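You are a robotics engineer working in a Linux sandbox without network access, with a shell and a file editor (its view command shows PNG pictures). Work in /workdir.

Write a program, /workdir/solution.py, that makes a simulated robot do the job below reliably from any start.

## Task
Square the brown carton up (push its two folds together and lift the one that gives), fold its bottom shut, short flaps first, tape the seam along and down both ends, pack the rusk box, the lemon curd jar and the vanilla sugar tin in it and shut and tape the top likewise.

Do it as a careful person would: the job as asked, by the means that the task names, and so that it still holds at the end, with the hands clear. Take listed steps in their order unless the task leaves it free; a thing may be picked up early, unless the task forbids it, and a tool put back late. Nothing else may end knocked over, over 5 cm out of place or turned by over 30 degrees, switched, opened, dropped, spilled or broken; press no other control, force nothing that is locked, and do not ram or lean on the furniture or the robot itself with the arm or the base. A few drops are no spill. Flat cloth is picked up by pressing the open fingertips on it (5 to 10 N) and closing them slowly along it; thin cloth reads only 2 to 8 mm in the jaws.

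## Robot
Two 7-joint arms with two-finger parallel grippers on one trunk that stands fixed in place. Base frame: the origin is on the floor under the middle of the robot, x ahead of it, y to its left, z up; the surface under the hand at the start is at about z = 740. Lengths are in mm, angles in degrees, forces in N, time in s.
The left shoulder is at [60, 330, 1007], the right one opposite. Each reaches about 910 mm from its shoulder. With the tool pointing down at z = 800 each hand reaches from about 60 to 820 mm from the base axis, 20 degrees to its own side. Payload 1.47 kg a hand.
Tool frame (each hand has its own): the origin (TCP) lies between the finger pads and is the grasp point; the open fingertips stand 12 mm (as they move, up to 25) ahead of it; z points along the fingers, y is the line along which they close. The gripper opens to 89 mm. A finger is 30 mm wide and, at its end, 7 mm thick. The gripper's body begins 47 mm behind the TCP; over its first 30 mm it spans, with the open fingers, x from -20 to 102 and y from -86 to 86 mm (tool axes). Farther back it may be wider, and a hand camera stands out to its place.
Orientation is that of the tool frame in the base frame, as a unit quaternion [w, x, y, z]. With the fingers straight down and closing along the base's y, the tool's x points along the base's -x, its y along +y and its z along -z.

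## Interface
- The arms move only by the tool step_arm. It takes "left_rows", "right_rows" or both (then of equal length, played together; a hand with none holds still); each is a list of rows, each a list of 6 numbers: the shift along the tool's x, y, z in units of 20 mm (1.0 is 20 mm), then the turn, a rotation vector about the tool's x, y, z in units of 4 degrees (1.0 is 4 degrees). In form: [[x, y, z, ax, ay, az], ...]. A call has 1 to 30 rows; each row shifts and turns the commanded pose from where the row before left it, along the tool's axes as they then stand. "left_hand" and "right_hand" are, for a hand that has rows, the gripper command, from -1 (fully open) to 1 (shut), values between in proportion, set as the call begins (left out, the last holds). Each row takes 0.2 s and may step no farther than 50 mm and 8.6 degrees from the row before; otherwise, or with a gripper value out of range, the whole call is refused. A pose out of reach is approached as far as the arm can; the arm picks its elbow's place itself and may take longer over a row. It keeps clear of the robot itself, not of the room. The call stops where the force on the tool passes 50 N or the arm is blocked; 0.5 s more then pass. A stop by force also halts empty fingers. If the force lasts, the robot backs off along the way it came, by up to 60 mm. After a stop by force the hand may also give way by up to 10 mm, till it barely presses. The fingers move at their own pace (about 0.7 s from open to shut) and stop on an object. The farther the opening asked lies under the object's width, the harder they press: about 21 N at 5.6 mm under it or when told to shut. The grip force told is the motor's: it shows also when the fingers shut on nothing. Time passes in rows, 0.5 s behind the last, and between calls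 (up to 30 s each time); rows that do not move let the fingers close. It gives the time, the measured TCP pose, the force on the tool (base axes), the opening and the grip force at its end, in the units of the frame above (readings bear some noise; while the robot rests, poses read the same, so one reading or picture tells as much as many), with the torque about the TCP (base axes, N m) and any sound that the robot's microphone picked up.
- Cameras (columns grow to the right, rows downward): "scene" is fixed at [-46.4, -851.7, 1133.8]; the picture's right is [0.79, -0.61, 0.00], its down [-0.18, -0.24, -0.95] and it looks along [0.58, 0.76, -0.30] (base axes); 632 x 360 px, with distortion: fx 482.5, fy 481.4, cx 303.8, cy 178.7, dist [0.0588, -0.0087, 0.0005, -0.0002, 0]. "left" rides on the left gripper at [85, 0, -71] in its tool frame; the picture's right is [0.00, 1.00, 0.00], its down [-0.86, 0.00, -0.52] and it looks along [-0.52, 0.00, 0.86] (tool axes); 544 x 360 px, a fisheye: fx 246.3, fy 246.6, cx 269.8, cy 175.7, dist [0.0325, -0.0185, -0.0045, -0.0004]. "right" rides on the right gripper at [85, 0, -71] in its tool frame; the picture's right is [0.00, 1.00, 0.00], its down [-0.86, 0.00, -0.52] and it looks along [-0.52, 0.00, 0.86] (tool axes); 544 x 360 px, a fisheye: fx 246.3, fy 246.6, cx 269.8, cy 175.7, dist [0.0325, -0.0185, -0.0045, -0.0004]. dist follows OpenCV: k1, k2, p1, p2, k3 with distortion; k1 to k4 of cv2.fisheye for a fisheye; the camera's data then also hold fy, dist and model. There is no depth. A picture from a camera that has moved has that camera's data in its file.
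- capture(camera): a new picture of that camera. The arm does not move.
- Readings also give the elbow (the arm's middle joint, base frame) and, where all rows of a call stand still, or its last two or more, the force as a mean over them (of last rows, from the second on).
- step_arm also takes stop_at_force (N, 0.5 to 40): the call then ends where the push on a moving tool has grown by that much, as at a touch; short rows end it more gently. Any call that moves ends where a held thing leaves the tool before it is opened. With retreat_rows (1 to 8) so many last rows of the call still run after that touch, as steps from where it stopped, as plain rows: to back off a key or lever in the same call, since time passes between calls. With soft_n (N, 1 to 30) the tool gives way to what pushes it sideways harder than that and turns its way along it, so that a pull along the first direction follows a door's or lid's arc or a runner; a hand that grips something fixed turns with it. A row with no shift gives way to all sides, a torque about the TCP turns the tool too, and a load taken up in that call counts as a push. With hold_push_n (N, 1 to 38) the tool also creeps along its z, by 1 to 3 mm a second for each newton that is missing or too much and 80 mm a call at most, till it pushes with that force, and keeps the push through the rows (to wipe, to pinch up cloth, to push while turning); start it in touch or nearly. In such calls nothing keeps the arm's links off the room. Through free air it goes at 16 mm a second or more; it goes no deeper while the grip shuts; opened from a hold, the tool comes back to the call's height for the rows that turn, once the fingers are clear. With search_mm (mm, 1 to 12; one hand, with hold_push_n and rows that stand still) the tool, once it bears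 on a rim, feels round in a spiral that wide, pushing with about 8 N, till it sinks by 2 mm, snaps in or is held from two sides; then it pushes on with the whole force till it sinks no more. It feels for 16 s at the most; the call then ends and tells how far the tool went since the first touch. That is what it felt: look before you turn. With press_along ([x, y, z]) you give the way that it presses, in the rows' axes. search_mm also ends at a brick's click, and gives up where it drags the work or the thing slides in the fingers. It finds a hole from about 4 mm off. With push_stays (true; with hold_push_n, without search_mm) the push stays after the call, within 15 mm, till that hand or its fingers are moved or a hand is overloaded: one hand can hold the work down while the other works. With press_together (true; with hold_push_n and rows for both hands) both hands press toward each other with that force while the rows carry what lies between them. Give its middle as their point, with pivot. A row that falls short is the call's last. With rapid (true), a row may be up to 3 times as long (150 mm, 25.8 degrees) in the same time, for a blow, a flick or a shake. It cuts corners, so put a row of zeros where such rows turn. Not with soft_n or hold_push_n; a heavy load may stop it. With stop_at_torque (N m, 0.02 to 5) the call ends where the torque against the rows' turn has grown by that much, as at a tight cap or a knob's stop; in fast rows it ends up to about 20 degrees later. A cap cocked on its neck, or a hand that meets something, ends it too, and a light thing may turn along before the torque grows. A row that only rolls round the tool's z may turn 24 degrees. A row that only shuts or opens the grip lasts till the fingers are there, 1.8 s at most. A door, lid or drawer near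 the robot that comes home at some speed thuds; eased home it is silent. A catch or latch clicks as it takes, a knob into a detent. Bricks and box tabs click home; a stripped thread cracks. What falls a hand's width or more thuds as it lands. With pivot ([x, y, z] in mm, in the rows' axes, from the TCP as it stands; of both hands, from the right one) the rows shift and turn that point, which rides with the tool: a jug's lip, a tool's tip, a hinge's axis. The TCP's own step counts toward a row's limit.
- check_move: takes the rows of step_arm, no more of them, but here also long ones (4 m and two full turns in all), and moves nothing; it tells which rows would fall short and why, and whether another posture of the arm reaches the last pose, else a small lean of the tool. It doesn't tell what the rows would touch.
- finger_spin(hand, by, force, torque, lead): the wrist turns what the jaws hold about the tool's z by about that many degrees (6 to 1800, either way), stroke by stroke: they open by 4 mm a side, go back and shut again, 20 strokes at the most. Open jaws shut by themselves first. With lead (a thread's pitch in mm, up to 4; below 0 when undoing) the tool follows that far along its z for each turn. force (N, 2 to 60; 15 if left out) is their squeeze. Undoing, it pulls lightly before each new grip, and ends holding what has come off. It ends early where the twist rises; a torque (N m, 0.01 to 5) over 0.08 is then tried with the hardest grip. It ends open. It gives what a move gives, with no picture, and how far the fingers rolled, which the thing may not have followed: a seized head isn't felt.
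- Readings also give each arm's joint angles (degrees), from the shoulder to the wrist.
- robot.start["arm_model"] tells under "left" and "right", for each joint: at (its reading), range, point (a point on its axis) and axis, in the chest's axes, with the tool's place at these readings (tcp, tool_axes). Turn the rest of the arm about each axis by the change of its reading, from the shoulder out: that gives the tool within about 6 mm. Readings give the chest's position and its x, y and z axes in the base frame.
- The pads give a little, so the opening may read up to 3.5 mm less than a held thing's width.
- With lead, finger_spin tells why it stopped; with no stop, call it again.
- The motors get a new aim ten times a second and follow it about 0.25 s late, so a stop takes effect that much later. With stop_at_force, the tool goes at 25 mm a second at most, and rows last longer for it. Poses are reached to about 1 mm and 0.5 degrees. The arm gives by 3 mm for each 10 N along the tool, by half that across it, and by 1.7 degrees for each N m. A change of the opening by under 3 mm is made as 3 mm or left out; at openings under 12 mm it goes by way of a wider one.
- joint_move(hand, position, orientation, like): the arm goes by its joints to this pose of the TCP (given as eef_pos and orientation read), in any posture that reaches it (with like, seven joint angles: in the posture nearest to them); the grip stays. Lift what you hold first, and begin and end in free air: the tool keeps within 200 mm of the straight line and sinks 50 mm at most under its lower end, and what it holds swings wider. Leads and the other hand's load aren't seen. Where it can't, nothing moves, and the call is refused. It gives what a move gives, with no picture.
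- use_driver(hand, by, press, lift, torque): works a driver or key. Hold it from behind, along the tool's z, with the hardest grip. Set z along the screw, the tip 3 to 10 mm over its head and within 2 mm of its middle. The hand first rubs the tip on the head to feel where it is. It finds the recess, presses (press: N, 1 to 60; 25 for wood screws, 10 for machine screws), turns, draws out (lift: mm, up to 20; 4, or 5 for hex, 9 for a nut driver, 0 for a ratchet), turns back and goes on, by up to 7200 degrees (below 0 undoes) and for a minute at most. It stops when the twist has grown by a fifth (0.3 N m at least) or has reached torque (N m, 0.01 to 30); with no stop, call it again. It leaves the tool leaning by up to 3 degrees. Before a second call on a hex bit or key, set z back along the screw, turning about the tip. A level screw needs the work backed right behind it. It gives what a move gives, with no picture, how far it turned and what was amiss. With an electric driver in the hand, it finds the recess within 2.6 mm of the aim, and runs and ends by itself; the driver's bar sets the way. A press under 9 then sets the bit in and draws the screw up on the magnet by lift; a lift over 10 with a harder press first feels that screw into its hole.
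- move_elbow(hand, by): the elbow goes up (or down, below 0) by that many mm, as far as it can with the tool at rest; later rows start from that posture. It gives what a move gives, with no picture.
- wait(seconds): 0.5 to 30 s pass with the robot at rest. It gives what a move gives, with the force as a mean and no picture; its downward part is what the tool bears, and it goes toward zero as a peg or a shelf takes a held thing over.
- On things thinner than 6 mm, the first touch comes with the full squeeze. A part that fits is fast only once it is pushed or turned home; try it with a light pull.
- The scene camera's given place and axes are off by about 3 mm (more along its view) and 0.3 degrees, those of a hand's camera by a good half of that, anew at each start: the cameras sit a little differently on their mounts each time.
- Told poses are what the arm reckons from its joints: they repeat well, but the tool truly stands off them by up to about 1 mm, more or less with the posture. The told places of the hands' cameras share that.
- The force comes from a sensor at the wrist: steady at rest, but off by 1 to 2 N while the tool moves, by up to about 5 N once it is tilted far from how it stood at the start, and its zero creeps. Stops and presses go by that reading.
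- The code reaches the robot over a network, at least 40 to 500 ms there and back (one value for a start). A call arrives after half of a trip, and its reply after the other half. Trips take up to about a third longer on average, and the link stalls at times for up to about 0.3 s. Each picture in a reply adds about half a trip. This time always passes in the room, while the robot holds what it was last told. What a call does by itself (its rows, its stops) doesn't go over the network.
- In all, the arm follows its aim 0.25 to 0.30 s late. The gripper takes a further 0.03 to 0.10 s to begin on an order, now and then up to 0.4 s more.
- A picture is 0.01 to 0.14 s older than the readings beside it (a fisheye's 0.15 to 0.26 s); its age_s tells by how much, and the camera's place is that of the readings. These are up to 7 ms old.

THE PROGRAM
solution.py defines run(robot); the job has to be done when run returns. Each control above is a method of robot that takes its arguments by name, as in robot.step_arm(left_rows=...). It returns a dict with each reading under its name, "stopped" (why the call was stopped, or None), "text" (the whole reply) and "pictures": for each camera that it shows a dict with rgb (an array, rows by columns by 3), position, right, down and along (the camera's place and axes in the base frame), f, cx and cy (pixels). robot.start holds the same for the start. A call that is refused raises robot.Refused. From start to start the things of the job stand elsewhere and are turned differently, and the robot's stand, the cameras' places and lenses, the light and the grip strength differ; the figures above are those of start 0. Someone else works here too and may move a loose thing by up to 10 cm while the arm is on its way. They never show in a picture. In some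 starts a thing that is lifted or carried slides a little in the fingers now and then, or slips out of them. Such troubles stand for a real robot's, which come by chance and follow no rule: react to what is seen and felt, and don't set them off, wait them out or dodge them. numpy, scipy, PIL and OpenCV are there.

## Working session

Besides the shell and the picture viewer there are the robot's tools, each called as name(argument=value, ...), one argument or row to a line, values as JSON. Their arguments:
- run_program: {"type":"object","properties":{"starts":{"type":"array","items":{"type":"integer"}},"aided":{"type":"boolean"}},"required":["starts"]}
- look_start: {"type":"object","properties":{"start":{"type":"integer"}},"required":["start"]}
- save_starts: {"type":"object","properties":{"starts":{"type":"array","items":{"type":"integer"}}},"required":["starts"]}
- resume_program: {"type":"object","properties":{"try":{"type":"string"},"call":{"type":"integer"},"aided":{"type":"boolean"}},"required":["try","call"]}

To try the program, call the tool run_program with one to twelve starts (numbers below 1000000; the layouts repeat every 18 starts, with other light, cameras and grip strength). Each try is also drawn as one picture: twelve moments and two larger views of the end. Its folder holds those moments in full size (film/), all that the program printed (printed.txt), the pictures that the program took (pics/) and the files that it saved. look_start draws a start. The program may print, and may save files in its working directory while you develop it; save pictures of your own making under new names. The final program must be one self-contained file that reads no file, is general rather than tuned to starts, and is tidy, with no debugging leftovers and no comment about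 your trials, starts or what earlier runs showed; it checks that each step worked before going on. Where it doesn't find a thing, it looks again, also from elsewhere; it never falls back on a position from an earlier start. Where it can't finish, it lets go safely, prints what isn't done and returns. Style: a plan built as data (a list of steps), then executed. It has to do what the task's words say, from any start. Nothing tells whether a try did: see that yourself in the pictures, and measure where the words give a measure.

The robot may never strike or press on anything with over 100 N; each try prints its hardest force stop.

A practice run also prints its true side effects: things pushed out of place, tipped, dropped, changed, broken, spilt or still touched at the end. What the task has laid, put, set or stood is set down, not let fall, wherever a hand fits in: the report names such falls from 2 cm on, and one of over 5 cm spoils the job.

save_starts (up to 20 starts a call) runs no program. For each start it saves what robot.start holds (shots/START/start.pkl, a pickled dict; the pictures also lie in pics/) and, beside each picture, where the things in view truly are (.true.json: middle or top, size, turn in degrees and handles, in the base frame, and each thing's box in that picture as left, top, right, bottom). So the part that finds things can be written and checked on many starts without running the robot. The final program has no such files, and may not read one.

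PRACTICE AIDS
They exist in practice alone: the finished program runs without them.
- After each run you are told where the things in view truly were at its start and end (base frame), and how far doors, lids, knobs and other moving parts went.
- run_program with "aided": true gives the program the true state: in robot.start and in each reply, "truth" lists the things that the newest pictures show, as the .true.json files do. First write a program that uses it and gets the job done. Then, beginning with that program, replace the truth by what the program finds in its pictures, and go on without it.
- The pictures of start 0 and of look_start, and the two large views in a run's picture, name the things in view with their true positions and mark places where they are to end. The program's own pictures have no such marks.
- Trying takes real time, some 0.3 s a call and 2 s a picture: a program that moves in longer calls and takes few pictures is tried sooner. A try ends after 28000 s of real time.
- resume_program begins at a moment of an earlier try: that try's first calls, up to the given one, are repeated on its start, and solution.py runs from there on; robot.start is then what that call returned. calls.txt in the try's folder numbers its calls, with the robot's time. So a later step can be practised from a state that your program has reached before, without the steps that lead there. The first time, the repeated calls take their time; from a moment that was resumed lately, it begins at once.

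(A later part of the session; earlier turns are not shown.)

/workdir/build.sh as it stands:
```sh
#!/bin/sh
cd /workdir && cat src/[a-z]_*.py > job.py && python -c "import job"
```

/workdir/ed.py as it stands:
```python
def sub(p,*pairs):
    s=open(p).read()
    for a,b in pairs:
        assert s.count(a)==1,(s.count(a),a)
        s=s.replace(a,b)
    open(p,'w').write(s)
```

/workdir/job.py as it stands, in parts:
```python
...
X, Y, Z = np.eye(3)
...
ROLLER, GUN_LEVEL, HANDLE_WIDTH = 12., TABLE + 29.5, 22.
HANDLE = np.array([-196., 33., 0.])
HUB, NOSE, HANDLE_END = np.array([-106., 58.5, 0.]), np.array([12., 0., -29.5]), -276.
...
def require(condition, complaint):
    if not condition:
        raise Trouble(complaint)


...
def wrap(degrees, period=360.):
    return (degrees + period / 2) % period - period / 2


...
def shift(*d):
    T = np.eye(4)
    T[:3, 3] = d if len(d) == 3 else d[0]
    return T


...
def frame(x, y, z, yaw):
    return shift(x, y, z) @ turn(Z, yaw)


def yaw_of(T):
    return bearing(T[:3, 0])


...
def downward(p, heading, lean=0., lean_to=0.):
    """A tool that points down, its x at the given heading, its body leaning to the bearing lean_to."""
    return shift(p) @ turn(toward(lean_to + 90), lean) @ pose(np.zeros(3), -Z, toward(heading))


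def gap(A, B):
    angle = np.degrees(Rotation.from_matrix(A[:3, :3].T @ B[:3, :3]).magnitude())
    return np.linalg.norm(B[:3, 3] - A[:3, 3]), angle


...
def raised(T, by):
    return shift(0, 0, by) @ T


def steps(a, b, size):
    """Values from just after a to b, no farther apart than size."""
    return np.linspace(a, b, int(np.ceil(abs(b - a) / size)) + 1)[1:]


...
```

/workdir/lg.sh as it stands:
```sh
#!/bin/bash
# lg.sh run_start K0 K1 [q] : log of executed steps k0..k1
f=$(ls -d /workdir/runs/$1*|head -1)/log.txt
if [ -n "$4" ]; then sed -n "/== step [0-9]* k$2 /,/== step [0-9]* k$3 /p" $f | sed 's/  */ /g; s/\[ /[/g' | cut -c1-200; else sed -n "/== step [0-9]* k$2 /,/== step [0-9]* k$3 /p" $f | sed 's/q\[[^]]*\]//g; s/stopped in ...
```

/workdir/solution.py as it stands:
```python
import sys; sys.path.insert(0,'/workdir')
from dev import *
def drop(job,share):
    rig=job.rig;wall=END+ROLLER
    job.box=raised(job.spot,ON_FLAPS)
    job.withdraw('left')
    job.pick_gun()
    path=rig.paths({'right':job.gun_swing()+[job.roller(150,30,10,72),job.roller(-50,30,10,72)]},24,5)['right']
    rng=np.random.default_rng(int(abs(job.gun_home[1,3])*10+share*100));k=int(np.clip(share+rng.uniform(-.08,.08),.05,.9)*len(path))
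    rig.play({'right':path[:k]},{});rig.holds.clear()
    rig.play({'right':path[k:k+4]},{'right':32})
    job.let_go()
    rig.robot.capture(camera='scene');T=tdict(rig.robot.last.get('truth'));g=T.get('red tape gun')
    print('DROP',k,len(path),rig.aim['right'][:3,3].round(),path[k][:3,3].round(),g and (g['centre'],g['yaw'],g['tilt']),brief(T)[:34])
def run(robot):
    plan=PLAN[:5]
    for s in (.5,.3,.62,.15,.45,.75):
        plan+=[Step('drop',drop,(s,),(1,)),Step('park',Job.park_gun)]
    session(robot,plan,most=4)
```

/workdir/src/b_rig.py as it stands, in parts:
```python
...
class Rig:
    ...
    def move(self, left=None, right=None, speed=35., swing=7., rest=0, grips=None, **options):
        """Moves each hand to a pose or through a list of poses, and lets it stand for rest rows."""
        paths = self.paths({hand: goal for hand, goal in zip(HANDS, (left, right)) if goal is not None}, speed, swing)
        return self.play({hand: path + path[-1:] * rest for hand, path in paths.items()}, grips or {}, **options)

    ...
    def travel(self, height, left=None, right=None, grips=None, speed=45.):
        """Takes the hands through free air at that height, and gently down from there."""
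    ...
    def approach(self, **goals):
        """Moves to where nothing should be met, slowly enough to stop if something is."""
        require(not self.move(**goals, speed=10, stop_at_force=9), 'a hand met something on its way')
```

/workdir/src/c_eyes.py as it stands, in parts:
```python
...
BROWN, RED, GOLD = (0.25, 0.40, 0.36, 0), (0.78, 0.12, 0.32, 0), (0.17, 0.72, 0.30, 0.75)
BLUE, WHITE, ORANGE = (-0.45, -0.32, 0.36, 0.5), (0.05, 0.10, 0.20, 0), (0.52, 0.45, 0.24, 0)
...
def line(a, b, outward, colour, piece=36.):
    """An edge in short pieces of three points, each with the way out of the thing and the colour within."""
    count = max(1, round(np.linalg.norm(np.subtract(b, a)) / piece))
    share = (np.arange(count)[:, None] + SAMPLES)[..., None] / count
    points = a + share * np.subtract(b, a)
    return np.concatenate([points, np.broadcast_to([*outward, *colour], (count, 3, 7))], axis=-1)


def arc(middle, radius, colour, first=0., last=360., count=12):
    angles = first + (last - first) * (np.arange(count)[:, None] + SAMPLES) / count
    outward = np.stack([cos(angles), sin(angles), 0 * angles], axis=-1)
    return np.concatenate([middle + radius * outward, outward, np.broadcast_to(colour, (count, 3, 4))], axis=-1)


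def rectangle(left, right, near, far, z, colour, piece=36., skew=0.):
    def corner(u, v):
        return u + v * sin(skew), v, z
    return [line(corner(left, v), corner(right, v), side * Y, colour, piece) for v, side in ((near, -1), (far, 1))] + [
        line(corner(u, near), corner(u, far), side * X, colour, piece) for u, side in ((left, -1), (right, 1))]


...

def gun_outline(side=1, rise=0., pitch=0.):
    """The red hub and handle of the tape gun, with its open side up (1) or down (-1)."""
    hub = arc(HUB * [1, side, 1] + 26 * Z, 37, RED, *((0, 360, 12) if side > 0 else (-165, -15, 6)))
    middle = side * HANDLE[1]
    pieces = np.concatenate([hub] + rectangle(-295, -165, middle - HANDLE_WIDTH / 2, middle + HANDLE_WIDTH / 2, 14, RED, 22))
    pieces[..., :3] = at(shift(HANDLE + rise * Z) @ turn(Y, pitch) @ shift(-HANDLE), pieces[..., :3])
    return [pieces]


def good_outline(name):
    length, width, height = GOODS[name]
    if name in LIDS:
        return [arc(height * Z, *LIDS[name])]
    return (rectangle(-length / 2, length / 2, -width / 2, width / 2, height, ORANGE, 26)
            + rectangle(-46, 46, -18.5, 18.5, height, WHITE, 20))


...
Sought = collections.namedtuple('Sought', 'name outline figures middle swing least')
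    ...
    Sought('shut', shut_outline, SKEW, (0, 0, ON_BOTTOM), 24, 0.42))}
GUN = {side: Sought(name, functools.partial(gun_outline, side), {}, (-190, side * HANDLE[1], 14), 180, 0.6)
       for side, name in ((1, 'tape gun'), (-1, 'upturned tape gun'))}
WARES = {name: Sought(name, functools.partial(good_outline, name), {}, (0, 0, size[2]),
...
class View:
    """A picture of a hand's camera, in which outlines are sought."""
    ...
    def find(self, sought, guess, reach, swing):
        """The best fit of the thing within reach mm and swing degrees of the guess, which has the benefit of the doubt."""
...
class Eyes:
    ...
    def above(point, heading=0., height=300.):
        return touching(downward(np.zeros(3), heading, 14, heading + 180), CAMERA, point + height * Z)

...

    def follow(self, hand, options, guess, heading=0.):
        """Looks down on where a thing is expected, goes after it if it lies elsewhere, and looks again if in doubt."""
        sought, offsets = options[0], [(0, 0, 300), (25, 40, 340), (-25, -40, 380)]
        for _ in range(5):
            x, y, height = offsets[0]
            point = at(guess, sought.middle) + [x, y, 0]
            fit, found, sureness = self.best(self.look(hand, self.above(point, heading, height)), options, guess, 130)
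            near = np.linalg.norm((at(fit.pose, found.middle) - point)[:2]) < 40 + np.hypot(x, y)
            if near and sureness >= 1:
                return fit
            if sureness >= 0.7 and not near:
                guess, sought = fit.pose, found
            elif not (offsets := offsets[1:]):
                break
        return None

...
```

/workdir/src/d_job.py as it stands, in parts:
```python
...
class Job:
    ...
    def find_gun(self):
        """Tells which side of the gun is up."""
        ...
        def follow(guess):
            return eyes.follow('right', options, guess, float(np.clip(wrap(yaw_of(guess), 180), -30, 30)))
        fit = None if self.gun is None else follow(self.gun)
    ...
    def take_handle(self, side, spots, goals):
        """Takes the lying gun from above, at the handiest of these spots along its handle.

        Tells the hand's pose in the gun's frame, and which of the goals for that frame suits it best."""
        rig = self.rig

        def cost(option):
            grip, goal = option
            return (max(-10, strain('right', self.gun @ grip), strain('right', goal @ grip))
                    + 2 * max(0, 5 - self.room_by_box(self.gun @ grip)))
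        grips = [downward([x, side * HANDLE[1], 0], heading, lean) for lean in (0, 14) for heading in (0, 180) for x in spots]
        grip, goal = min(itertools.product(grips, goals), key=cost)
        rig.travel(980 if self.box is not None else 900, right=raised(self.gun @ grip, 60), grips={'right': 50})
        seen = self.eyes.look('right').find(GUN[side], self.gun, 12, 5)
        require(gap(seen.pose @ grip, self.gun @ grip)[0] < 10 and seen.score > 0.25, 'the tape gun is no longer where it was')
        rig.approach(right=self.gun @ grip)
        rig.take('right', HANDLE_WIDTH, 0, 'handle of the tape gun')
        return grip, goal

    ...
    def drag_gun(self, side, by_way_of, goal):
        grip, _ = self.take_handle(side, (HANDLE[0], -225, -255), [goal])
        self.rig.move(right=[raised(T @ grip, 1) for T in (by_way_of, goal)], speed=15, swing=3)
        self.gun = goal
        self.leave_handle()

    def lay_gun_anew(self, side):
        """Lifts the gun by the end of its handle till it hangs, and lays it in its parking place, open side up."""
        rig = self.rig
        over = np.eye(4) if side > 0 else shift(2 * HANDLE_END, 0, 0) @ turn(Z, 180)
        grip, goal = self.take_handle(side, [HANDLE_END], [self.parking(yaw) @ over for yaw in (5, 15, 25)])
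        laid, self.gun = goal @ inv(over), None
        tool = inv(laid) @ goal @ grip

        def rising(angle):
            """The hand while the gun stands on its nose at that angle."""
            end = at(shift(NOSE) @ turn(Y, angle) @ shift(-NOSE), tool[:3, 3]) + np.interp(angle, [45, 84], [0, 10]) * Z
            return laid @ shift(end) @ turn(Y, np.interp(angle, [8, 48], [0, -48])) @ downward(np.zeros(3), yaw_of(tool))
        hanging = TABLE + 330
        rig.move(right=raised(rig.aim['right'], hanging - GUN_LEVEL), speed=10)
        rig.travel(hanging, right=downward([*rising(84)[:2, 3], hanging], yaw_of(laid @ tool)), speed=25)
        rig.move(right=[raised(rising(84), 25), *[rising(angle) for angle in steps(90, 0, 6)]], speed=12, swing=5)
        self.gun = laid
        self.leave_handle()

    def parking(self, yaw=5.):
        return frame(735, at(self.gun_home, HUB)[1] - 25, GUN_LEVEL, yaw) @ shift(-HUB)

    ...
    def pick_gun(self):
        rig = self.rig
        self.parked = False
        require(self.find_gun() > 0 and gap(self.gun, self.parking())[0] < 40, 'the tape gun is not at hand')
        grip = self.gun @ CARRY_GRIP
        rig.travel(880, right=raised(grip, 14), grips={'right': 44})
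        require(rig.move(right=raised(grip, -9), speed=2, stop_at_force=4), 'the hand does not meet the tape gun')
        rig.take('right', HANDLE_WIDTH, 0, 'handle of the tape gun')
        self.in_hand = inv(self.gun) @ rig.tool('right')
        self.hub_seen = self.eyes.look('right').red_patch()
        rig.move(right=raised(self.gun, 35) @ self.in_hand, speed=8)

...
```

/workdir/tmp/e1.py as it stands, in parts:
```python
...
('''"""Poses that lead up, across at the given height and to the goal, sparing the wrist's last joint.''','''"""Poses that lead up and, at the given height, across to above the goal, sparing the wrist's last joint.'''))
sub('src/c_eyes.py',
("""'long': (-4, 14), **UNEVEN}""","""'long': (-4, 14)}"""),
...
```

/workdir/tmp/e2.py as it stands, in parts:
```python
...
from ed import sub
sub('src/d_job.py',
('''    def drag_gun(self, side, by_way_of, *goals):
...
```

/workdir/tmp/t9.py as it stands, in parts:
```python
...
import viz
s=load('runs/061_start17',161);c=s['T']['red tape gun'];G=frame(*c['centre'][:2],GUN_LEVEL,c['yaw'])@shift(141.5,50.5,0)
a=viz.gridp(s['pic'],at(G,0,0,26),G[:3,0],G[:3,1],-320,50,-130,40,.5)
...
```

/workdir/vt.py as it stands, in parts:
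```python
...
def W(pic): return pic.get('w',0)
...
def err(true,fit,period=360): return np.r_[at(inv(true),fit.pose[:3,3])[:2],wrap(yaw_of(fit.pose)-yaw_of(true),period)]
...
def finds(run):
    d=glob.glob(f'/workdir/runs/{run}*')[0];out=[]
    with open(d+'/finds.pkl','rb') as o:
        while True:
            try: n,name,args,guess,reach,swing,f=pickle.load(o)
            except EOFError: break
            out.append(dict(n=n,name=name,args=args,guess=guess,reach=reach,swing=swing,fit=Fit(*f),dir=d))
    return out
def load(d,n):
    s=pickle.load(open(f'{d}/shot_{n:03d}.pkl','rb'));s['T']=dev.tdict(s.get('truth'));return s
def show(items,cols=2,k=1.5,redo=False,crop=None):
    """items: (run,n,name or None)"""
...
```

View /workdir/tmp/v.png

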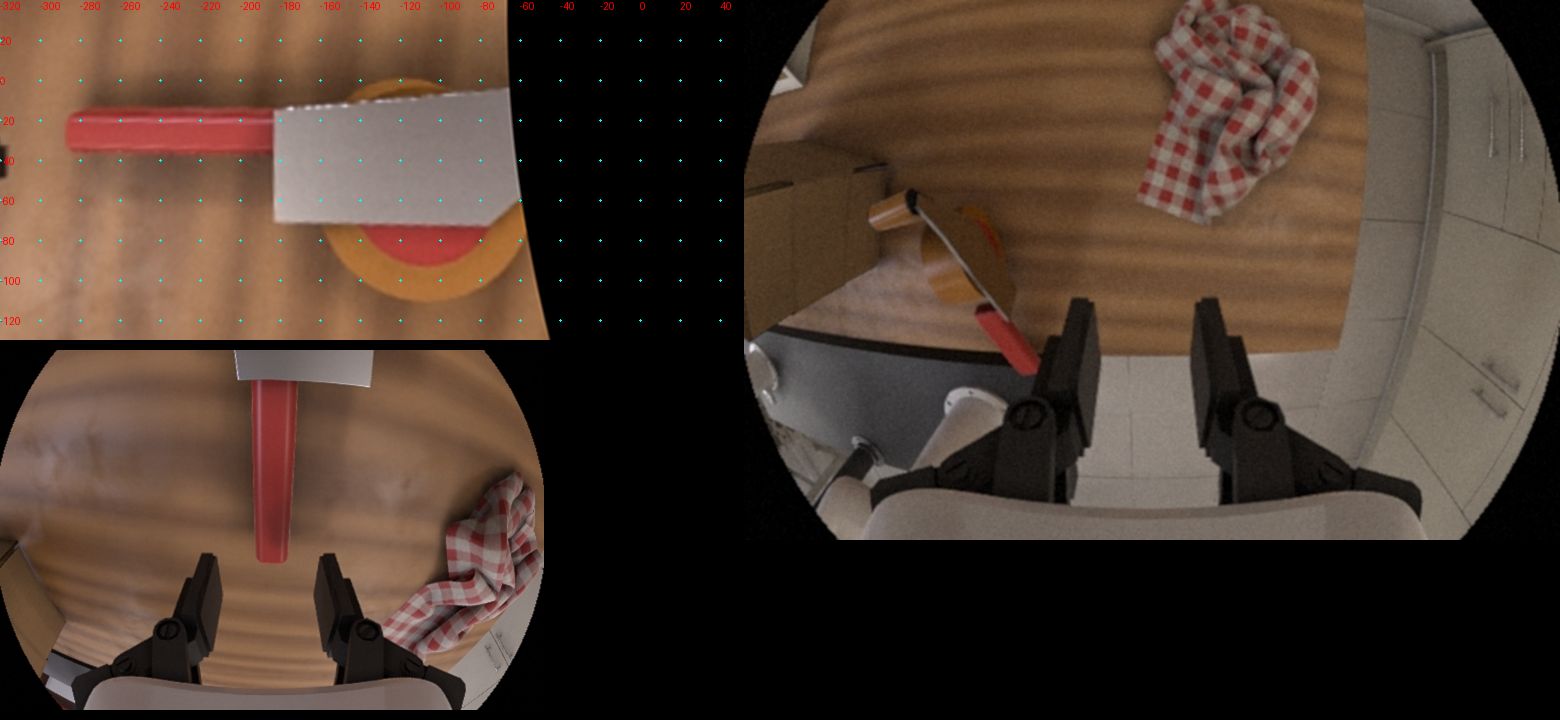

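```bash
cd /workdir; cat > tmp/e3.py <<'E'
import sys;sys.path.insert(0,'/workdir')
from ed import sub
s=open('src/c_eyes.py').read()
a=s.index('def gun_outline');b=s.index('def good_outline')
s=s[:a]+'''def gun_outline(side):
    """The red hub and handle of the tape gun with its open side up (1), or what shows of them round its plate (-1)."""
    near, far = (side * HANDLE[1] + way * HANDLE_WIDTH / 2 for way in (-1, 1))
    if side > 0:
        return [arc(HUB + 26 * Z, 37, RED)] + rectangle(-295, -165, near, far, 14, RED, 22)
    plate = [line((-183, -18, 26), (-183, -75, 26), -X, WHITE, 14), line((-183, -75, 26), (-80, -75, 26), -Y, WHITE),
             line((-183, -18, 26), (-80, -9, 26), Y, WHITE)]
    return plate + [arc(HUB * -Y.sum() * [-1, 1, 1] + 22 * Z, 37, RED, -145, -35, 4)] + rectangle(-295, -186, near, far, 14, RED, 22)[:3]


'''.replace("HUB * -Y.sum() * [-1, 1, 1]","HUB * [1, -1, 1]")+s[b:]
open('src/c_eyes.py','w').write(s)
sub('src/c_eyes.py',
('''GUN = {side: Sought(name, functools.partial(gun_outline, side), {}, (-190, side * HANDLE[1], 14), 180, 0.6)
       for side, name in ((1, 'tape gun'), (-1, 'upturned tape gun'))}''','''GUN = {side: Sought(name, functools.partial(gun_outline, side), {}, (x, side * HANDLE[1], 14), 180, 0.6)
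       for side, x, name in ((1, -190, 'tape gun'), (-1, -200, 'upturned tape gun'))}'''),
('''guess, heading=0.):''','''guess, heading=0., height=300.):'''),
('''[(0, 0, 300), (25, 40, 340), (-25, -40, 380)]''','''[(0, 0, 0), (25, 40, 40), (-25, -40, 80)]'''),
('''x, y, height = offsets[0]''','''x, y, z = offsets[0]'''),
('''self.above(point, heading, height))''','''self.above(point, heading, height + z))'''))
sub('src/d_job.py',
('''            return eyes.follow('right', options, guess, float(np.clip(wrap(yaw_of(guess), 180), -30, 30)))''',
'''            height = 300 if self.box is None or self.parked else 360
            return eyes.follow('right', options, guess, float(np.clip(wrap(yaw_of(guess), 180), -30, 30)), height)'''),
('''        self.parked = False
        require(self.find_gun() > 0 and gap(self.gun, self.parking())[0] < 40, 'the tape gun is not at hand')
''','''        side, self.parked = self.find_gun(), False
        require(side > 0 and gap(self.gun, self.parking())[0] < 40, 'the tape gun is not at hand')
'''),
('rig.travel(980 if self.box is not None else 900,','rig.travel(900 if self.box is None else 1030,'),
('(HANDLE[0], -225, -255)','(-204, -230, -255)'),
('''        rig.travel(hanging, right=downward([*rising(84)[:2, 3], hanging], yaw_of(laid @ tool)), speed=25)
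        rig.move(right=[raised(rising(84), 25), *[rising(angle) for angle in steps(90, 0, 6)]], speed=12, swing=5)
''','''        rig.travel(hanging, right=raised(rising(0), hanging - GUN_LEVEL), speed=25)
        rig.move(right=[raised(rising(84), 25), *[rising(angle) for angle in steps(90, 0, 6)]], speed=14, swing=5)
'''))
E
python tmp/e3.py; ./build.sh; cat > tmp/t10.py <<'E'
import sys;sys.path.insert(0,'/workdir')
from vt import *
for run in ('061_start17','061_start8','061_start4','060_start17'):
    o=[]
    for f in finds(run):
        if f['name']!='upturned tape gun': continue
        s=load(f['dir'],f['n']);c=s['T'].get('red tape gun')
        if not c or (o and o[-1].startswith(str(f['n'])+':')): continue
        v=View(s['pic'],W(s['pic']));fit=v.find(GUN[-1],f['guess'],f['reach'],f['swing'])
        if c['tilt']>90:
            G=frame(*c['centre'][:2],GUN_LEVEL,c['yaw'])@shift(141.5,50.5,0)
            o.append(f"{f['n']}:{fit.score:.2f}{'c' if f['reach']<20 else ''} {err(G,fit).round().astype(int).tolist()}".replace(', ',','))
        else: o.append(f"{f['n']}:({fit.score:.2f})")
    print(run,*o)
E
python tmp/t10.py
```

```text
061_start17 17:(0.46) 86:(0.45) 103:0.82 [0,10,3] 108:0.37 [0,1,-1] 111:0.09 [-8,-13,1] 114:0.95 [1,4,0] 118:0.37c [-1,-1,-1] 127:0.91 [2,2,-1] 131:0.89 [1,4,1] 135:0.44c [1,0,0] 144:0.90 [1,1,-1] 148:0.89 [1,4,1] 152:0.43c [1,0,0] 161:0.91 [2,2,-1] 165:0.88 [0,4,1] 169:0.43c [1,0,0] 187:(0.54) 191:(0.56) 204:(0.46) 220:(0.46) 224:(0.46) 237:(0.46) 253:0.90 [-1,11,3]
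061_start8 27:(0.44) 94:(0.45) 111:0.80 [0,8,3] 116:0.73 [2,-1,-1] 120:0.86 [-1,6,1] 124:0.88 [2,1,-1] 128:0.90 [0,5,1] 132:0.46c [-2,5,1] 141:0.88 [1,0,-1] 145:0.86 [0,3,0] 149:0.44c [-2,0,0] 158:0.89 [2,-1,-1] 162:0.85 [0,3,1] 166:0.44c [-2,0,0] 175:0.90 [3,0,-1] 179:0.86 [1,2,0] 183:0.44c [-2,0,0] 192:0.88 [1,-1,-1] 196:0.85 [0,3,1] 200:0.44c [-2,0,0]
061_start4 22:(0.46) 91:(0.46) 107:0.87 [1,10,2] 117:0.86 [1,11,2] 127:0.86 [1,11,2] 137:0.86 [1,10,2]
060_start17 16:(0.47) 126:0.21 [97,-10,10] 129:0.19 [117,-52,-1] 133:0.21 [99,-11,9] 136:0.60 [-1,7,1] 139:0.33 [-333,-150,-171] 143:0.86 [0,2,0] 152:0.83 [3,-1,-2] 155:0.82 [0,2,0] 165:0.82 [2,-1,-2] 168:0.83 [0,2,0] 178:0.84 [2,-1,-2] 181:0.84 [0,2,0] 191:0.84 [4,-2,-2] 194:0.84 [0,2,0]
```

```bash
cd /workdir; python - <<'E'
from ed import sub
sub('src/d_job.py',('''        require(gap(seen.pose @ grip, self.gun @ grip)[0] < 10 and seen.score > 0.25, 'the tape gun is no longer where it was')
        rig.approach(right=self.gun @ grip)
''','''        require(seen.score > 0.3, 'the tape gun is no longer where it was')
        rig.approach(right=seen.pose @ grip)
'''))
E
./build.sh; grep -h "SEE.* tape gun" runs/06[01]*/log.txt | grep -v upturned | grep "0.0s$" | awk '{print $4}' | sort | tr '\n' ' '; sed -i 's/(.5,.3,.62,.15,.45,.75)/(.44,.7,.3,.56,.85)/' solution.py
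```

```text
0.03 0.03 0.43 0.46 0.48 0.60 0.65 0.66 0.66 0.66 0.67 0.67 0.67 0.67 0.68 0.70 0.70 0.72 0.73 0.73 
```

run_program(
  starts=[4,8,17],
  aided=true,
)

```text
start 4: the program ran to its end; ended at 396 s after 166 calls; force stops 0; side effects: none; picture: runs/062_start4/film.png
truly, at the start (base frame, mm): brown carton middle [508.0, -181.0, 742.0], turned -66.0 degrees; rusk box middle [490.0, 55.0, 770.0], turned 127.0 degrees; brown carton inside top [467.0, -199.0, 818.0], turned -66.0 degrees; lemon curd jar middle [571.0, 96.0, 772.0], turned 124.0 degrees; vanilla sugar tin middle [635.0, 163.0, 770.0], turned 124.0 degrees; gift board middle [565.0, 105.0, 745.0], turned 124.0 degrees; brown carton left bottom flap middle [416.0, -183.0, 748.0], turned to 0.0 degrees (shut 90.0, open 0.0); brown carton front bottom flap middle [427.0, -217.0, 742.0], turned to 0.0 degrees (shut 90.0, open 0.0); brown carton back bottom flap middle [487.0, -354.0, 751.0], turned to 0.0 degrees (shut 90.0, open 0.0); brown carton left wall middle [494.0, -149.0, 748.0], turned to 2.0 degrees (shut 90.0, open 0.0); brown carton back wall middle [568.0, -319.0, 751.0], turned to 178.0 degrees (shut 90.0, open 0.0); brown carton left top flap middle [572.0, -115.0, 748.0], turned to 0.0 degrees (shut 90.0, open 0.0); brown carton front top flap middle [590.0, -146.0, 742.0], turned to 0.0 degrees (shut 90.0, open 0.0); brown carton back top flap middle [649.0, -283.0, 751.0], turned to 0.0 degrees (shut 90.0, open 0.0)
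truly, at the end (base frame, mm): brown carton middle [327.0, -122.0, 866.0], turned -103.0 degrees; rusk box middle [490.0, 55.0, 770.0], turned 127.0 degrees; brown carton inside top [402.0, -139.0, 911.0], turned -103.0 degrees; lemon curd jar middle [571.0, 96.0, 772.0], turned 124.0 degrees; vanilla sugar tin middle [635.0, 163.0, 770.0], turned 124.0 degrees; brown carton right bottom flap middle [377.0, -248.0, 951.0], turned to -0.0 degrees (shut 90.0, open 0.0); brown carton right wall middle [377.0, -248.0, 866.0], turned to 89.9 degrees (shut 90.0, open 0.0); red tape gun middle [402.0, -316.0, 767.0], turned 6.0 degrees; brown carton right top flap middle [377.0, -247.0, 782.0], turned to 1.4 degrees (shut 90.0, open 0.0); brown carton back bottom flap middle [477.0, -157.0, 955.0], turned to 0.0 degrees (shut 90.0, open 0.0); brown carton back wall middle [477.0, -157.0, 866.0], turned to 90.1 degrees (shut 90.0, open 0.0); brown carton front bottom flap middle [327.0, -122.0, 955.0], turned to 0.2 degrees (shut 90.0, open 0.0); brown carton back top flap middle [477.0, -157.0, 778.0], turned to -0.1 degrees (shut 90.0, open 0.0)
truly, parts that move: brown carton left bottom flap turns from 90 (shut) to 0 (open) degrees: 0 at the start, 0 to 0 on the way, 0 at the end; brown carton front bottom flap turns from 90 (shut) to 0 (open) degrees: 0 at the start, 0 to 0.3 on the way, 0.2 at the end; brown carton back bottom flap turns from 90 (shut) to 0 (open) degrees: 0 at the start, 0 to 0 on the way, 0 at the end; brown carton left wall turns from 90 (shut) to 0 (open) degrees: 2 at the start, 2 to 135 on the way, 89.9 at the end; brown carton back wall turns from 90 (shut) to 0 (open) degrees: 178 at the start, 45 to 178 on the way, 90.1 at the end; brown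 carton left top flap turns from 90 (shut) to 0 (open) degrees: 0 at the start, 0 to 1 on the way, 1 at the end; brown carton front top flap turns from 90 (shut) to 0 (open) degrees: 0 at the start, 0 to 0.8 on the way, 0.8 at the end; brown carton back top flap turns from 90 (shut) to 0 (open) degrees: 0 at the start, -0.1 to 0 on the way, -0.1 at the end
== step 6 k10 (resume call 166) park
Could not park: the tape gun is no longer where it was.
Could not park: the tape gun is no longer where it was.
Could not park: the tape gun is no longer where it was.
Could not park: the tape gun is no longer where it was.

start 8: the program ran to its end; ended at 489 s after 284 calls; force stops 0; side effects: none; picture: runs/062_start8/film.png
truly, at the start (base frame, mm): brown carton middle [498.0, -124.0, 742.0], turned -121.0 degrees; rusk box middle [620.0, 194.0, 770.0], turned -90.0 degrees; brown carton inside top [460.0, -100.0, 818.0], turned -121.0 degrees; lemon curd jar middle [531.0, 210.0, 772.0], turned -93.0 degrees; vanilla sugar tin middle [440.0, 195.0, 770.0], turned -93.0 degrees; brown carton back wall middle [420.0, -252.0, 751.0], turned to 178.0 degrees (shut 90.0, open 0.0); brown carton back bottom flap middle [344.0, -205.0, 751.0], turned to 0.0 degrees (shut 90.0, open 0.0); brown carton front bottom flap middle [422.0, -77.0, 742.0], turned to 0.0 degrees (shut 90.0, open 0.0); brown carton left wall middle [516.0, -94.0, 748.0], turned to 2.0 degrees (shut 90.0, open 0.0); brown carton left bottom flap middle [444.0, -49.0, 748.0], turned to 0.0 degrees (shut 90.0, open 0.0); brown carton back top flap middle [496.0, -298.0, 751.0], turned to 0.0 degrees (shut 90.0, open 0.0); brown carton front top flap middle [574.0, -170.0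, 742.0], turned to 0.0 degrees (shut 90.0, open 0.0); brown carton left top flap middle [589.0, -138.0, 748.0], turned to 0.0 degrees (shut 90.0, open 0.0); gift board middle [530.0, 200.0, 745.0], turned -93.0 degrees; red tape gun middle [538.0, -469.0, 769.0], turned 8.0 degrees
truly, at the end (base frame, mm): brown carton middle [349.0, -160.0, 866.0], turned -98.0 degrees; rusk box middle [620.0, 194.0, 770.0], turned -90.0 degrees; brown carton inside top [425.0, -171.0, 911.0], turned -98.0 degrees; lemon curd jar middle [531.0, 210.0, 772.0], turned -93.0 degrees; vanilla sugar tin middle [440.0, 195.0, 770.0], turned -93.0 degrees; brown carton right bottom flap middle [410.0, -280.0, 951.0], turned to 0.0 degrees (shut 90.0, open 0.0); brown carton right wall middle [411.0, -280.0, 866.0], turned to 90.8 degrees (shut 90.0, open 0.0); red tape gun middle [434.0, -367.0, 789.0], turned 0.0 degrees; brown carton right top flap middle [410.0, -280.0, 782.0], turned to -0.0 degrees (shut 90.0, open 0.0); brown carton back bottom flap middle [502.0, -178.0, 955.0], turned to 0.1 degrees (shut 90.0, open 0.0); brown carton front bottom flap middle [349.0, -160.0, 955.0], turned to 0.2 degrees (shut 90.0, open 0.0); brown carton back wall middle [502.0, -178.0, 866.0], turned to 89.2 degrees (shut 90.0, open 0.0); brown carton back top flap middle [502.0, -178.0, 778.0], turned to 0.1 degrees (shut 90.0, open 0.0); brown carton front top flap middle [350.0, -160.0, 778.0], turned to 1.7 degrees (shut 90.0, open 0.0); checked napkin middle [625.0, -744.0, 758.0], its own corners [[662.0, -711.0, 741.0], [721.0, -802.0, 741.0], [637.0, -841.0, 741.0], [495.0, -635.0, 741.0]], 28% lying open; gift board middle [530.0, 200.0, 745.0], turned -93.0 degrees
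truly, parts that move: brown carton back wall turns from 90 (shut) to 0 (open) degrees: 178 at the start, 45 to 178 on the way, 89.2 at the end; brown carton back bottom flap turns from 90 (shut) to 0 (open) degrees: 0 at the start, 0 to 0.1 on the way, 0.1 at the end; brown carton front bottom flap turns from 90 (shut) to 0 (open) degrees: 0 at the start, 0 to 0.2 on the way, 0.2 at the end; brown carton left wall turns from 90 (shut) to 0 (open) degrees: 2 at the start, 2 to 135 on the way, 90.8 at the end; brown carton left bottom flap turns from 90 (shut) to 0 (open) degrees: 0 at the start, 0 to 0 on the way, 0 at the end; brown carton back top flap turns from 90 (shut) to 0 (open) degrees: 0 at the start, 0 to 0.1 on the way, 0.1 at the end; brown carton front top flap turns from 90 (shut) to 0 (open) degrees: 0 at the start, 0 to 2.5 on the way, 1.7 at the end; brown carton left top flap turns from 90 (shut) to 0 (open) degrees: 0 at the start, 0 to 0 on the way, 0 at the end
== step 6 k10 (resume call 284) park
Could not park: the tape gun is nowhere to be seen.
Could not park: the tape gun is nowhere to be seen.
Could not park: the tape gun is nowhere to be seen.
Could not park: the tape gun is nowhere to be seen.

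start 17: the program ran to its end; ended at 824 s after 321 calls; force stops 0; side effects: none; picture: runs/062_start17/film.png
truly, at the start (base frame, mm): brown carton middle [361.0, -94.0, 742.0], turned -92.0 degrees; rusk box middle [431.0, 275.0, 770.0], turned 30.0 degrees; brown carton inside top [316.0, -92.0, 818.0], turned -92.0 degrees; lemon curd jar middle [464.0, 190.0, 772.0], turned 27.0 degrees; vanilla sugar tin middle [523.0, 119.0, 770.0], turned 27.0 degrees; brown carton front top flap middle [449.0, -98.0, 742.0], turned to 0.0 degrees (shut 90.0, open 0.0); brown carton left top flap middle [447.0, -63.0, 748.0], turned to 0.0 degrees (shut 90.0, open 0.0); gift board middle [473.0, 195.0, 745.0], turned 27.0 degrees; brown carton back top flap middle [443.0, -248.0, 751.0], turned to 0.0 degrees (shut 90.0, open 0.0); brown carton left wall middle [362.0, -59.0, 748.0], turned to 2.0 degrees (shut 90.0, open 0.0); brown carton back wall middle [354.0, -244.0, 751.0], turned to 178.0 degrees (shut 90.0, open 0.0); brown carton left bottom flap middle [277.0, -55.0, 748.0], turned to 0.0 degrees (shut 90.0, open 0.0); brown carton front bottom flap middle [272.0, -90.0, 742.0], turned to 0.0 degrees (shut 90.0, open 0.0); brown carton back bottom flap middle [265.0, -240.0, 751.0], turned to 0.0 degrees (shut 90.0, open 0.0); carton leaflet middle [776.0, 60.0, 873.0], turned -99.0 degrees; red tape gun middle [424.0, -493.0, 769.0], turned -11.0 degrees
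truly, at the end (base frame, mm): brown carton middle [265.0, 34.0, 866.0], turned -132.0 degrees; rusk box middle [431.0, 275.0, 770.0], turned 30.0 degrees; brown carton inside top [322.0, -18.0, 911.0], turned -132.0 degrees; lemon curd jar middle [464.0, 190.0, 772.0], turned 27.0 degrees; vanilla sugar tin middle [523.0, 119.0, 770.0], turned 27.0 degrees; checked napkin middle [525.0, -744.0, 758.0], its own corners [[562.0, -711.0, 741.0], [621.0, -802.0, 741.0], [537.0, -841.0, 741.0], [395.0, -635.0, 741.0]], 28% lying open; gift board middle [473.0, 195.0, 745.0], turned 27.0 degrees; brown carton right bottom flap middle [250.0, -98.0, 951.0], turned to 1.1 degrees (shut 90.0, open 0.0); brown carton left bottom flap middle [400.0, 67.0, 951.0], turned to 0.1 degrees (shut 90.0, open 0.0); brown carton back bottom flap middle [384.0, -64.0, 955.0], turned to 0.5 degrees (shut 90.0, open 0.0)
truly, parts that move: brown carton front top flap turns from 90 (shut) to 0 (open) degrees: 0 at the start, 0 to 2.1 on the way, 1.5 at the end; brown carton left top flap turns from 90 (shut) to 0 (open) degrees: 0 at the start, 0 to 1.3 on the way, 1.3 at the end; brown carton back top flap turns from 90 (shut) to 0 (open) degrees: 0 at the start, -0.3 to 0.1 on the way, -0.3 at the end; brown carton left wall turns from 90 (shut) to 0 (open) degrees: 2 at the start, 2 to 135 on the way, 92.5 at the end; brown carton back wall turns from 90 (shut) to 0 (open) degrees: 178 at the start, 45 to 178 on the way, 87.5 at the end; brown carton left bottom flap turns from 90 (shut) to 0 (open) degrees: 0 at the start, 0 to 0.1 on the way, 0.1 at the end; brown carton front bottom flap turns from 90 (shut) to 0 (open) degrees: 0 at the start, 0 to 0.3 on the way, 0.2 at the end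; brown carton back bottom flap turns from 90 (shut) to 0 (open) degrees: 0 at the start, 0 to 0.5 on the way, 0.5 at the end
== step 12 k16 (resume call 321) park
Could not park: the right hand fell short by 20 mm and 1 degrees.
Could not park: the right hand fell short by 16 mm and 1 degrees.
Could not park: the right hand lost what it held.
Could not park: the tape gun is nowhere to be seen.
```

```bash
cd /workdir; for s in 4 8 17; do echo == $s; grep -h "DROP\|TROUBLE" runs/062_start$s/log.txt | cut -c1-130 ; done; ./lg.sh 062_start4 6 7 q | cut -c1-120 | grep -v "l:"; sed -n '/== step 6 k6/,/== step 7/p' runs/062_start17/log.txt | sed 's/  */ /g; s/\[ /[/g' | cut -c1-120 | grep -v "SEE.* tape gun 0.[0-4]" | tail -22
```

```text
== 4
DROP 15 38 [ 398. -498. 1028.] [ 498. -480.  992.] ([402.0, -316.0, 767.0], 6.0, 174) [325.0, -124.0, 866.0] -104.0 90 b
TROUBLE the tape gun is no longer where it was | [859, 821, 811, 48] .7, 54.4, 4.1] right_elbow: [-2.9, -359.8, 1296.1] chest posi
TROUBLE the tape gun is no longer where it was | [859, 821, 811, 48] .6, 54.4, 3.9] right_elbow: [-4.9, -358.0, 1295.7] chest posi
TROUBLE the tape gun is no longer where it was | [859, 821, 811, 48] .0, 54.5, 4.2] right_elbow: [-3.0, -358.0, 1297.1] chest posi
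TROUBLE the tape gun is no longer where it was | [859, 821, 811, 48] .4, 54.6, 3.2] right_elbow: [-3.9, -354.9, 1296.9] chest posi
== 8
DROP 14 37 [ 398. -502. 1026.] [ 507. -432.  980.] ([434.0, -367.0, 789.0], 0.0, 90) [349.0, -160.0, 866.0] -98.0 90 bB
TROUBLE the tape gun is nowhere to be seen | [853, 792, 1320, 48]  64.7, -10.2] right_elbow: [136.1, -349.1, 1293.9] chest positio
TROUBLE the tape gun is nowhere to be seen | [853, 792, 1320, 48]  65.0, -11.1] right_elbow: [136.0, -343.0, 1294.1] chest positio
TROUBLE the tape gun is nowhere to be seen | [853, 792, 1320, 48] , 64.7, -9.6] right_elbow: [136.1, -348.9, 1294.0] chest positio
TROUBLE the tape gun is nowhere to be seen | [853, 792, 1320, 48]  64.6, -10.4] right_elbow: [137.0, -346.0, 1294.0] chest positio
== 17
DROP 17 37 [ 399. -501. 1027.] [ 475. -423. 1023.] ([422.0, -229.0, 767.0], 9.0, 176) [311.0, -37.0, 866.0] -109.0 90 bB
TROUBLE the right hand fell short by 20 mm and 1 degrees | [857, 843, 818, 280, 59, 249]  allow a turn about the tool's z of: [70.
DROP 27 37 [ 398. -500. 1028.] [ 446. -326. 1146.] ([575.0, -173.0, 767.0], -95.0, 176) [293.0, -21.0, 866.0] -113.0 90 bB
TROUBLE the right hand fell short by 16 mm and 1 degrees | [857, 843, 818, 280, 59, 249]  allow a turn about the tool's z of: [70.
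DROP 11 37 [ 400. -501. 1027.] [ 545. -471.  943.] ([516.0, -489.0, 769.0], 12.0, 0) [293.0, -21.0, 866.0] -113.0 90 bB
DROP 21 37 [ 398. -501. 1028.] [ 436. -394. 1096.] ([571.0, -224.0, 769.0], -67.0, 0) [265.0, 34.0, 866.0] -132.0 90 bBf
TROUBLE the right hand lost what it held | [857, 841, 280, 59, 234]  0.0, 0.0], [0.0, 1.0, 0.0], [0.0, 0.0, 1.0]] stopped in row 2
TROUBLE the tape gun is nowhere to be seen | [853, 792, 1320, 48] 2, 73.4, -3.5] right_elbow: [253.0, -325.9, 1232.9] chest positi
== step 6 k6 (resume call 102) park
 #104 t270 step8 r:[385 -331 1081] F[0.3 0.4 0.2] w32 q[13 -43 -9 138 -8 71 8] 
 SEE#106 tape gun 0.27 [591 -437 770] -21 err [33.6 -90. -27.5] | 0.1s
 SEE#106 upturned tape gun 0.76 [539 -241 770] 8 err [2.1 10.2 2. ] | 0.1s
 #107 t274 step7 r:[281 -244 1054] F[0.4 0.5 0.3] w32 q[20 -62 3 151 0 78 14] 
 SEE#109 tape gun 0.39 [552 -313 770] 5 err [8. 38. -1.1] | 0.1s
 SEE#109 upturned tape gun 0.86 [540 -249 770] 5 err [3. 1.8 -1.5] | 0.1s
 #110 t278 step7 r:[279 -308 1054] F[0.2 0.8 0.3] w32 q[17 -67 -6 152 -7 81 6] 
 SEE#112 tape gun 0.37 [553 -314 770] 5 err [8.7 36.4 -0.7] | 0.1s
 SEE#112 upturned tape gun 0.85 [539 -244 770] 6 err [1.9 6.4 0.5] | 0.1s
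 #113 t283 step7 r:[289 -306 1029] F[0.4 0.5 0.3] w50 q[18 -38 -9 138 -4 94 6] 
 #114 t292 step21 r:[289 -306 829] F[0.6 0.4 0.4] w50 q[17 -23 -12 162 -6 54 4] 
 SEE#116 upturned tape gun 0.20 [539 -252 770] 5 err [1.7 -1.4 -1.4] | 0.0s
TROUBLE the tape gun is no longer where it was | [859, 821, 811, 48] .7, 54.4, 4.1] right_elbow: [-2.9, -359.8, 1296.1] 
 TRUE [325.0, -124.0, 866.0] -104.0 90 bBf=0 btf=-0 bw=88 fBf=0 ftf=1 lBf=0 ltf=1 lw=92 rtf=1 rw=92 rusk box:[490.0, 55.
 TRUE [325.0, -124.0, 866.0] -104.0 90 bBf=0 btf=-0 bw=88 fBf=0 ftf=1 lBf=0 ltf=1 lw=92 rtf=1 rw=92 rusk box:[490.0, 55.
Could not park: the tape gun is no longer where it was.
 #121 t302 step7 r:[400 -498 1030] F[0.3 0.8 0.6] w50 q[11 -23 -32 126 -13 75 -15] 
== step 6 k7 (resume call 121) park
 #134 t370 step1 r:[579 -583 789] F[-0.4 0.4 0.1] w45 q[2 39 -34 99 27 51 121] 
 #135 t372 step2 r:[575 -580 839] F[-0.2 0. 0.2] w45 q[5 33 -37 100 24 54 124] 
TROUBLE the right hand fell short by 20 mm and 1 degrees | [857, 843, 818, 280, 59, 249] allow a turn about the tool's z
 TRUE [311.0, -35.0, 866.0] -109.0 90 rusk box:[431.0, 275.0, 770.0]30.0,0 lemon curd jar:[464.0, 190.0, 772.0]27.0,0 va
 TRUE [311.0, -35.0, 866.0] -109.0 90 rusk box:[431.0, 275.0, 770.0]30.0,0 lemon curd jar:[464.0, 190.0, 772.0]27.0,0 va
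Could not park: the right hand fell short by 20 mm and 1 degrees.
 #138 t376 step9 l:[400 500 1045] F[0.1 -0.1 0.3] w46 q[-15 -20 -10 124 -4 76 -23] r:[575 -582 1000] F[-0.5 0.2 0. ] w45
 #139 t378 step7 l:[400 500 1030] F[0. -0.2 0.1] w46 q[-15 -19 -10 126 -3 73 -24] 
 #140 t384 step25 r:[400 -501 1031] F[-0.3 0. 0.5] w45 q[14 -24 -35 125 -14 75 -15] 
== step 6 k7 (resume call 140) park
 #141 t387 step7 r:[597 -579 1054] F[-0.1 -0.3 -0.1] w45 q[8 19 -44 87 25 72 -55] 
 SEE#143 tape gun 0.92 [850 -538 770] 16 err [-0.3 3.2 0. ] | 0.1s
 #144 t392 step7 r:[644 -563 1030] F[-0.6 0.1 0.8] w50 q[1 38 -40 60 24 89 -49] 
 #145 t393 move0 r:[645 -562 1030] F[-0.1 0.2 0.2] w50 q[-2 37 -34 60 20 88 -47] 
 #146 t402 step21 r:[646 -562 830] F[-0.4 0.3 0.4] w50 q[0 43 -29 84 23 59 -50] 
 SEE#148 tape gun 0.69 [852 -539 770] 16 err [1.2 1. -0.3] | 0.0s
 #149 t408 step7 r:[646 -563 769] F[-0.2 0.4 0.4] w50 q[-2 48 -26 85 25 52 -52] 
 #150 t409 step1 r:[646 -563 770] F[-1.5 0.4 1. ] w22 q[-2 48 -26 85 25 53 -52] 
 #151 t412 step6 r:[639 -547 770] F[-0.4 0.1 -1.8] w22 q[1 47 -28 88 26 52 -41] 
 #152 t415 step1 r:[640 -547 771] F[-0.1 0.5 0.2] w45 q[1 46 -28 88 26 52 -41] 
 #153 t416 step2 r:[640 -547 841] F[0. 0.4 0.4] w45 q[2 40 -30 87 22 59 -39] 
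== step 7 k8 (resume call 153) drop
```

```bash
cd /workdir; sed -n '/#12[4-9] /,/#135 /p' runs/062_start17/log.txt | sed 's/  */ /g; s/\[ /[/g' | cut -c1-120 | grep -v "SEE.* tape gun 0.[0-4]" | head -14; sed -n '/== step 8 k9/,/== step 8 k10/p' runs/062_start17/log.txt | sed 's/  */ /g; s/\[ /[/g' | cut -c1-120 | grep -v "SEE.* tape gun 0.[0-4]" | head -24 | tail -17;  sed -n '/== step 12 k1[45]/,/lost what/p' runs/062_start17/log.txt | sed 's/  */ /g; s/\[ /[/g' | cut -c1-130 | grep -v "SEE.* tape gun 0.[0-4]" | head -20 | tail -11; python -c "
from vt import *
show([('062_start4',116,'upturned tape gun'),('062_start8',[f['n'] for f in finds('062_start8') if f['n']>100][0],None)],2,1.3)"
```

```text
 #126 t336 step7 r:[562 -500 770] F[0. 0.5 0. ] w50 q[-3 29 -16 114 12 38 -32] 
 #127 t337 step1 r:[562 -501 770] F[-0.3 0. 0.3] w22 q[-3 29 -16 114 12 38 -31] 
 #128 t345 step30 r:[561 -501 1060] F[-0.3 0.4 -4.3] w22 q[-2 10 -19 89 3 81 -26] 
 #129 t346 step1 r:[562 -500 1070] F[0.1 0.5 -4.1] w22 q[-2 11 -19 88 3 82 -26] 
 #130 t352 step25 r:[578 -582 1071] F[-0.1 0.5 -3.9] w22 q[4 25 -42 73 16 87 129] 
 #131 t359 step30 r:[786 -525 1030] F[0.6 -1.2 0.5] w22 q[-4 33 -22 80 63 41 107] 
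 #132 t366 step30 r:[586 -578 819] F[0.5 0.1 -0.3] w22 q[3 35 -34 101 28 50 121] 
 #133 t368 step5 r:[579 -582 788] F[-7.7 6.5 30.9] w22 q[3 39 -34 100 28 50 121] 
 #134 t370 step1 r:[579 -583 789] F[-0.4 0.4 0.1] w45 q[2 39 -34 99 27 51 121] 
 #135 t372 step2 r:[575 -580 839] F[-0.2 0. 0.2] w45 q[5 33 -37 100 24 54 124] 
 #180 t478 step19 r:[603 -40 1030] F[0.1 0.8 0.6] w50 q[38 31 -16 66 8 85 118] 
 #181 t487 step21 r:[603 -41 830] F[-0.4 0.6 0.5] w50 q[39 37 -14 89 10 55 116] 
 #184 t493 step7 r:[604 -41 771] F[-0.4 0.5 0.5] w50 q[38 43 -13 90 12 49 116] 
 #185 t494 step1 r:[604 -41 770] F[-0.1 0.9 0.9] w22 q[39 43 -13 90 11 49 117] 
 #186 t501 step30 r:[604 -40 1061] F[-0.2 0.2 -4.4] w22 q[37 32 -15 58 8 91 120] 
 #187 t502 step1 r:[604 -39 1070] F[-0.3 0.3 -4.4] w22 q[37 33 -15 55 8 93 120] 
 #188 t509 step25 r:[574 -581 1072] F[-0.7 -0.1 -3.9] w22 q[4 24 -41 74 15 87 130] 
 #189 t516 step30 r:[787 -525 1031] F[0. -1. 2.4] w22 q[-4 33 -21 80 62 41 107] 
 #190 t523 step30 r:[585 -579 820] F[-1.1 0.2 0.4] w22 q[3 34 -34 102 28 49 121] 
 #191 t525 step5 r:[579 -582 786] F[-5.8 3.5 24.4] w22 q[2 39 -33 101 28 48 121] 
 #192 t527 step1 r:[578 -582 786] F[-0.3 0.3 0.7] w45 q[2 39 -33 101 28 49 121] 
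 #193 t528 step2 r:[576 -580 841] F[-0.3 0.7 0.5] w45 q[5 33 -36 100 23 55 124] 
TROUBLE the right hand fell short by 16 mm and 1 degrees | [857, 843, 818, 280, 59, 249] allow a turn about the tool's z
 TRUE [293.0, -21.0, 866.0] -113.0 90 rusk box:[431.0, 275.0, 770.0]30.0,0 lemon curd jar:[464.0, 190.0, 772.0]27.0,0 va
 TRUE [293.0, -21.0, 866.0] -113.0 90 rusk box:[431.0, 275.0, 770.0]30.0,0 lemon curd jar:[464.0, 190.0, 772.0]27.0,0 va
Could not park: the right hand fell short by 16 mm and 1 degrees.
 #196 t533 step9 l:[400 499 1045] F[-0.2 -0.5 0.2] w46 q[-14 -20 -10 124 -4 76 -23] r:[577 -580 999] F[-0.2 0.3 0. ] w45
 #274 t728 step30 r:[506 -110 1059] F[-0.2 0.4 -3.8] w22 q[-22 4 44 99 11 78 87] 
 #275 t729 step1 r:[505 -110 1069] F[-0.2 0.4 -4.1] w22 q[-22 4 44 97 11 80 88] 
 #276 t733 step19 r:[569 -555 1067] F[-0.1 0.5 -3.9] w22 q[-49 18 31 80 -9 84 -23] 
 #277 t738 step30 r:[827 -530 1065] F[0.2 -0.9 -1.2] w0 q[-38 43 33 64 -8 37 -21] stopped in row 20 (right hand): the held thing l
TROUBLE the right hand lost what it held | [857, 841, 280, 59, 234] 0.0, 0.0], [0.0, 1.0, 0.0], [0.0, 0.0, 1.0]] stopped in row 20
== step 12 k15 (resume call 282) park
 #283 t751 step8 r:[386 -330 1080] F[-0.2 0. -0.4] w0 q[-49 -52 31 136 30 79 -29] 
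 #284 t752 move0 r:[386 -331 1080] F[0. 0.1 -0.6] w0 q[-12 -42 8 138 7 70 -6] 
 #287 t758 step7 r:[385 -599 1081] F[0.3 -0.2 -0.4] w0 q[-18 -22 -22 121 1 68 -40] 
 #290 t764 step7 r:[414 -801 1031] F[-0.2 -0.3 -0.3] w0 q[-28 18 -36 89 24 70 -68] 
 #291 t767 step4 r:[414 -802 995] F[0.1 0.1 -0.1] w0 q[-28 19 -35 94 25 65 -70] 
```

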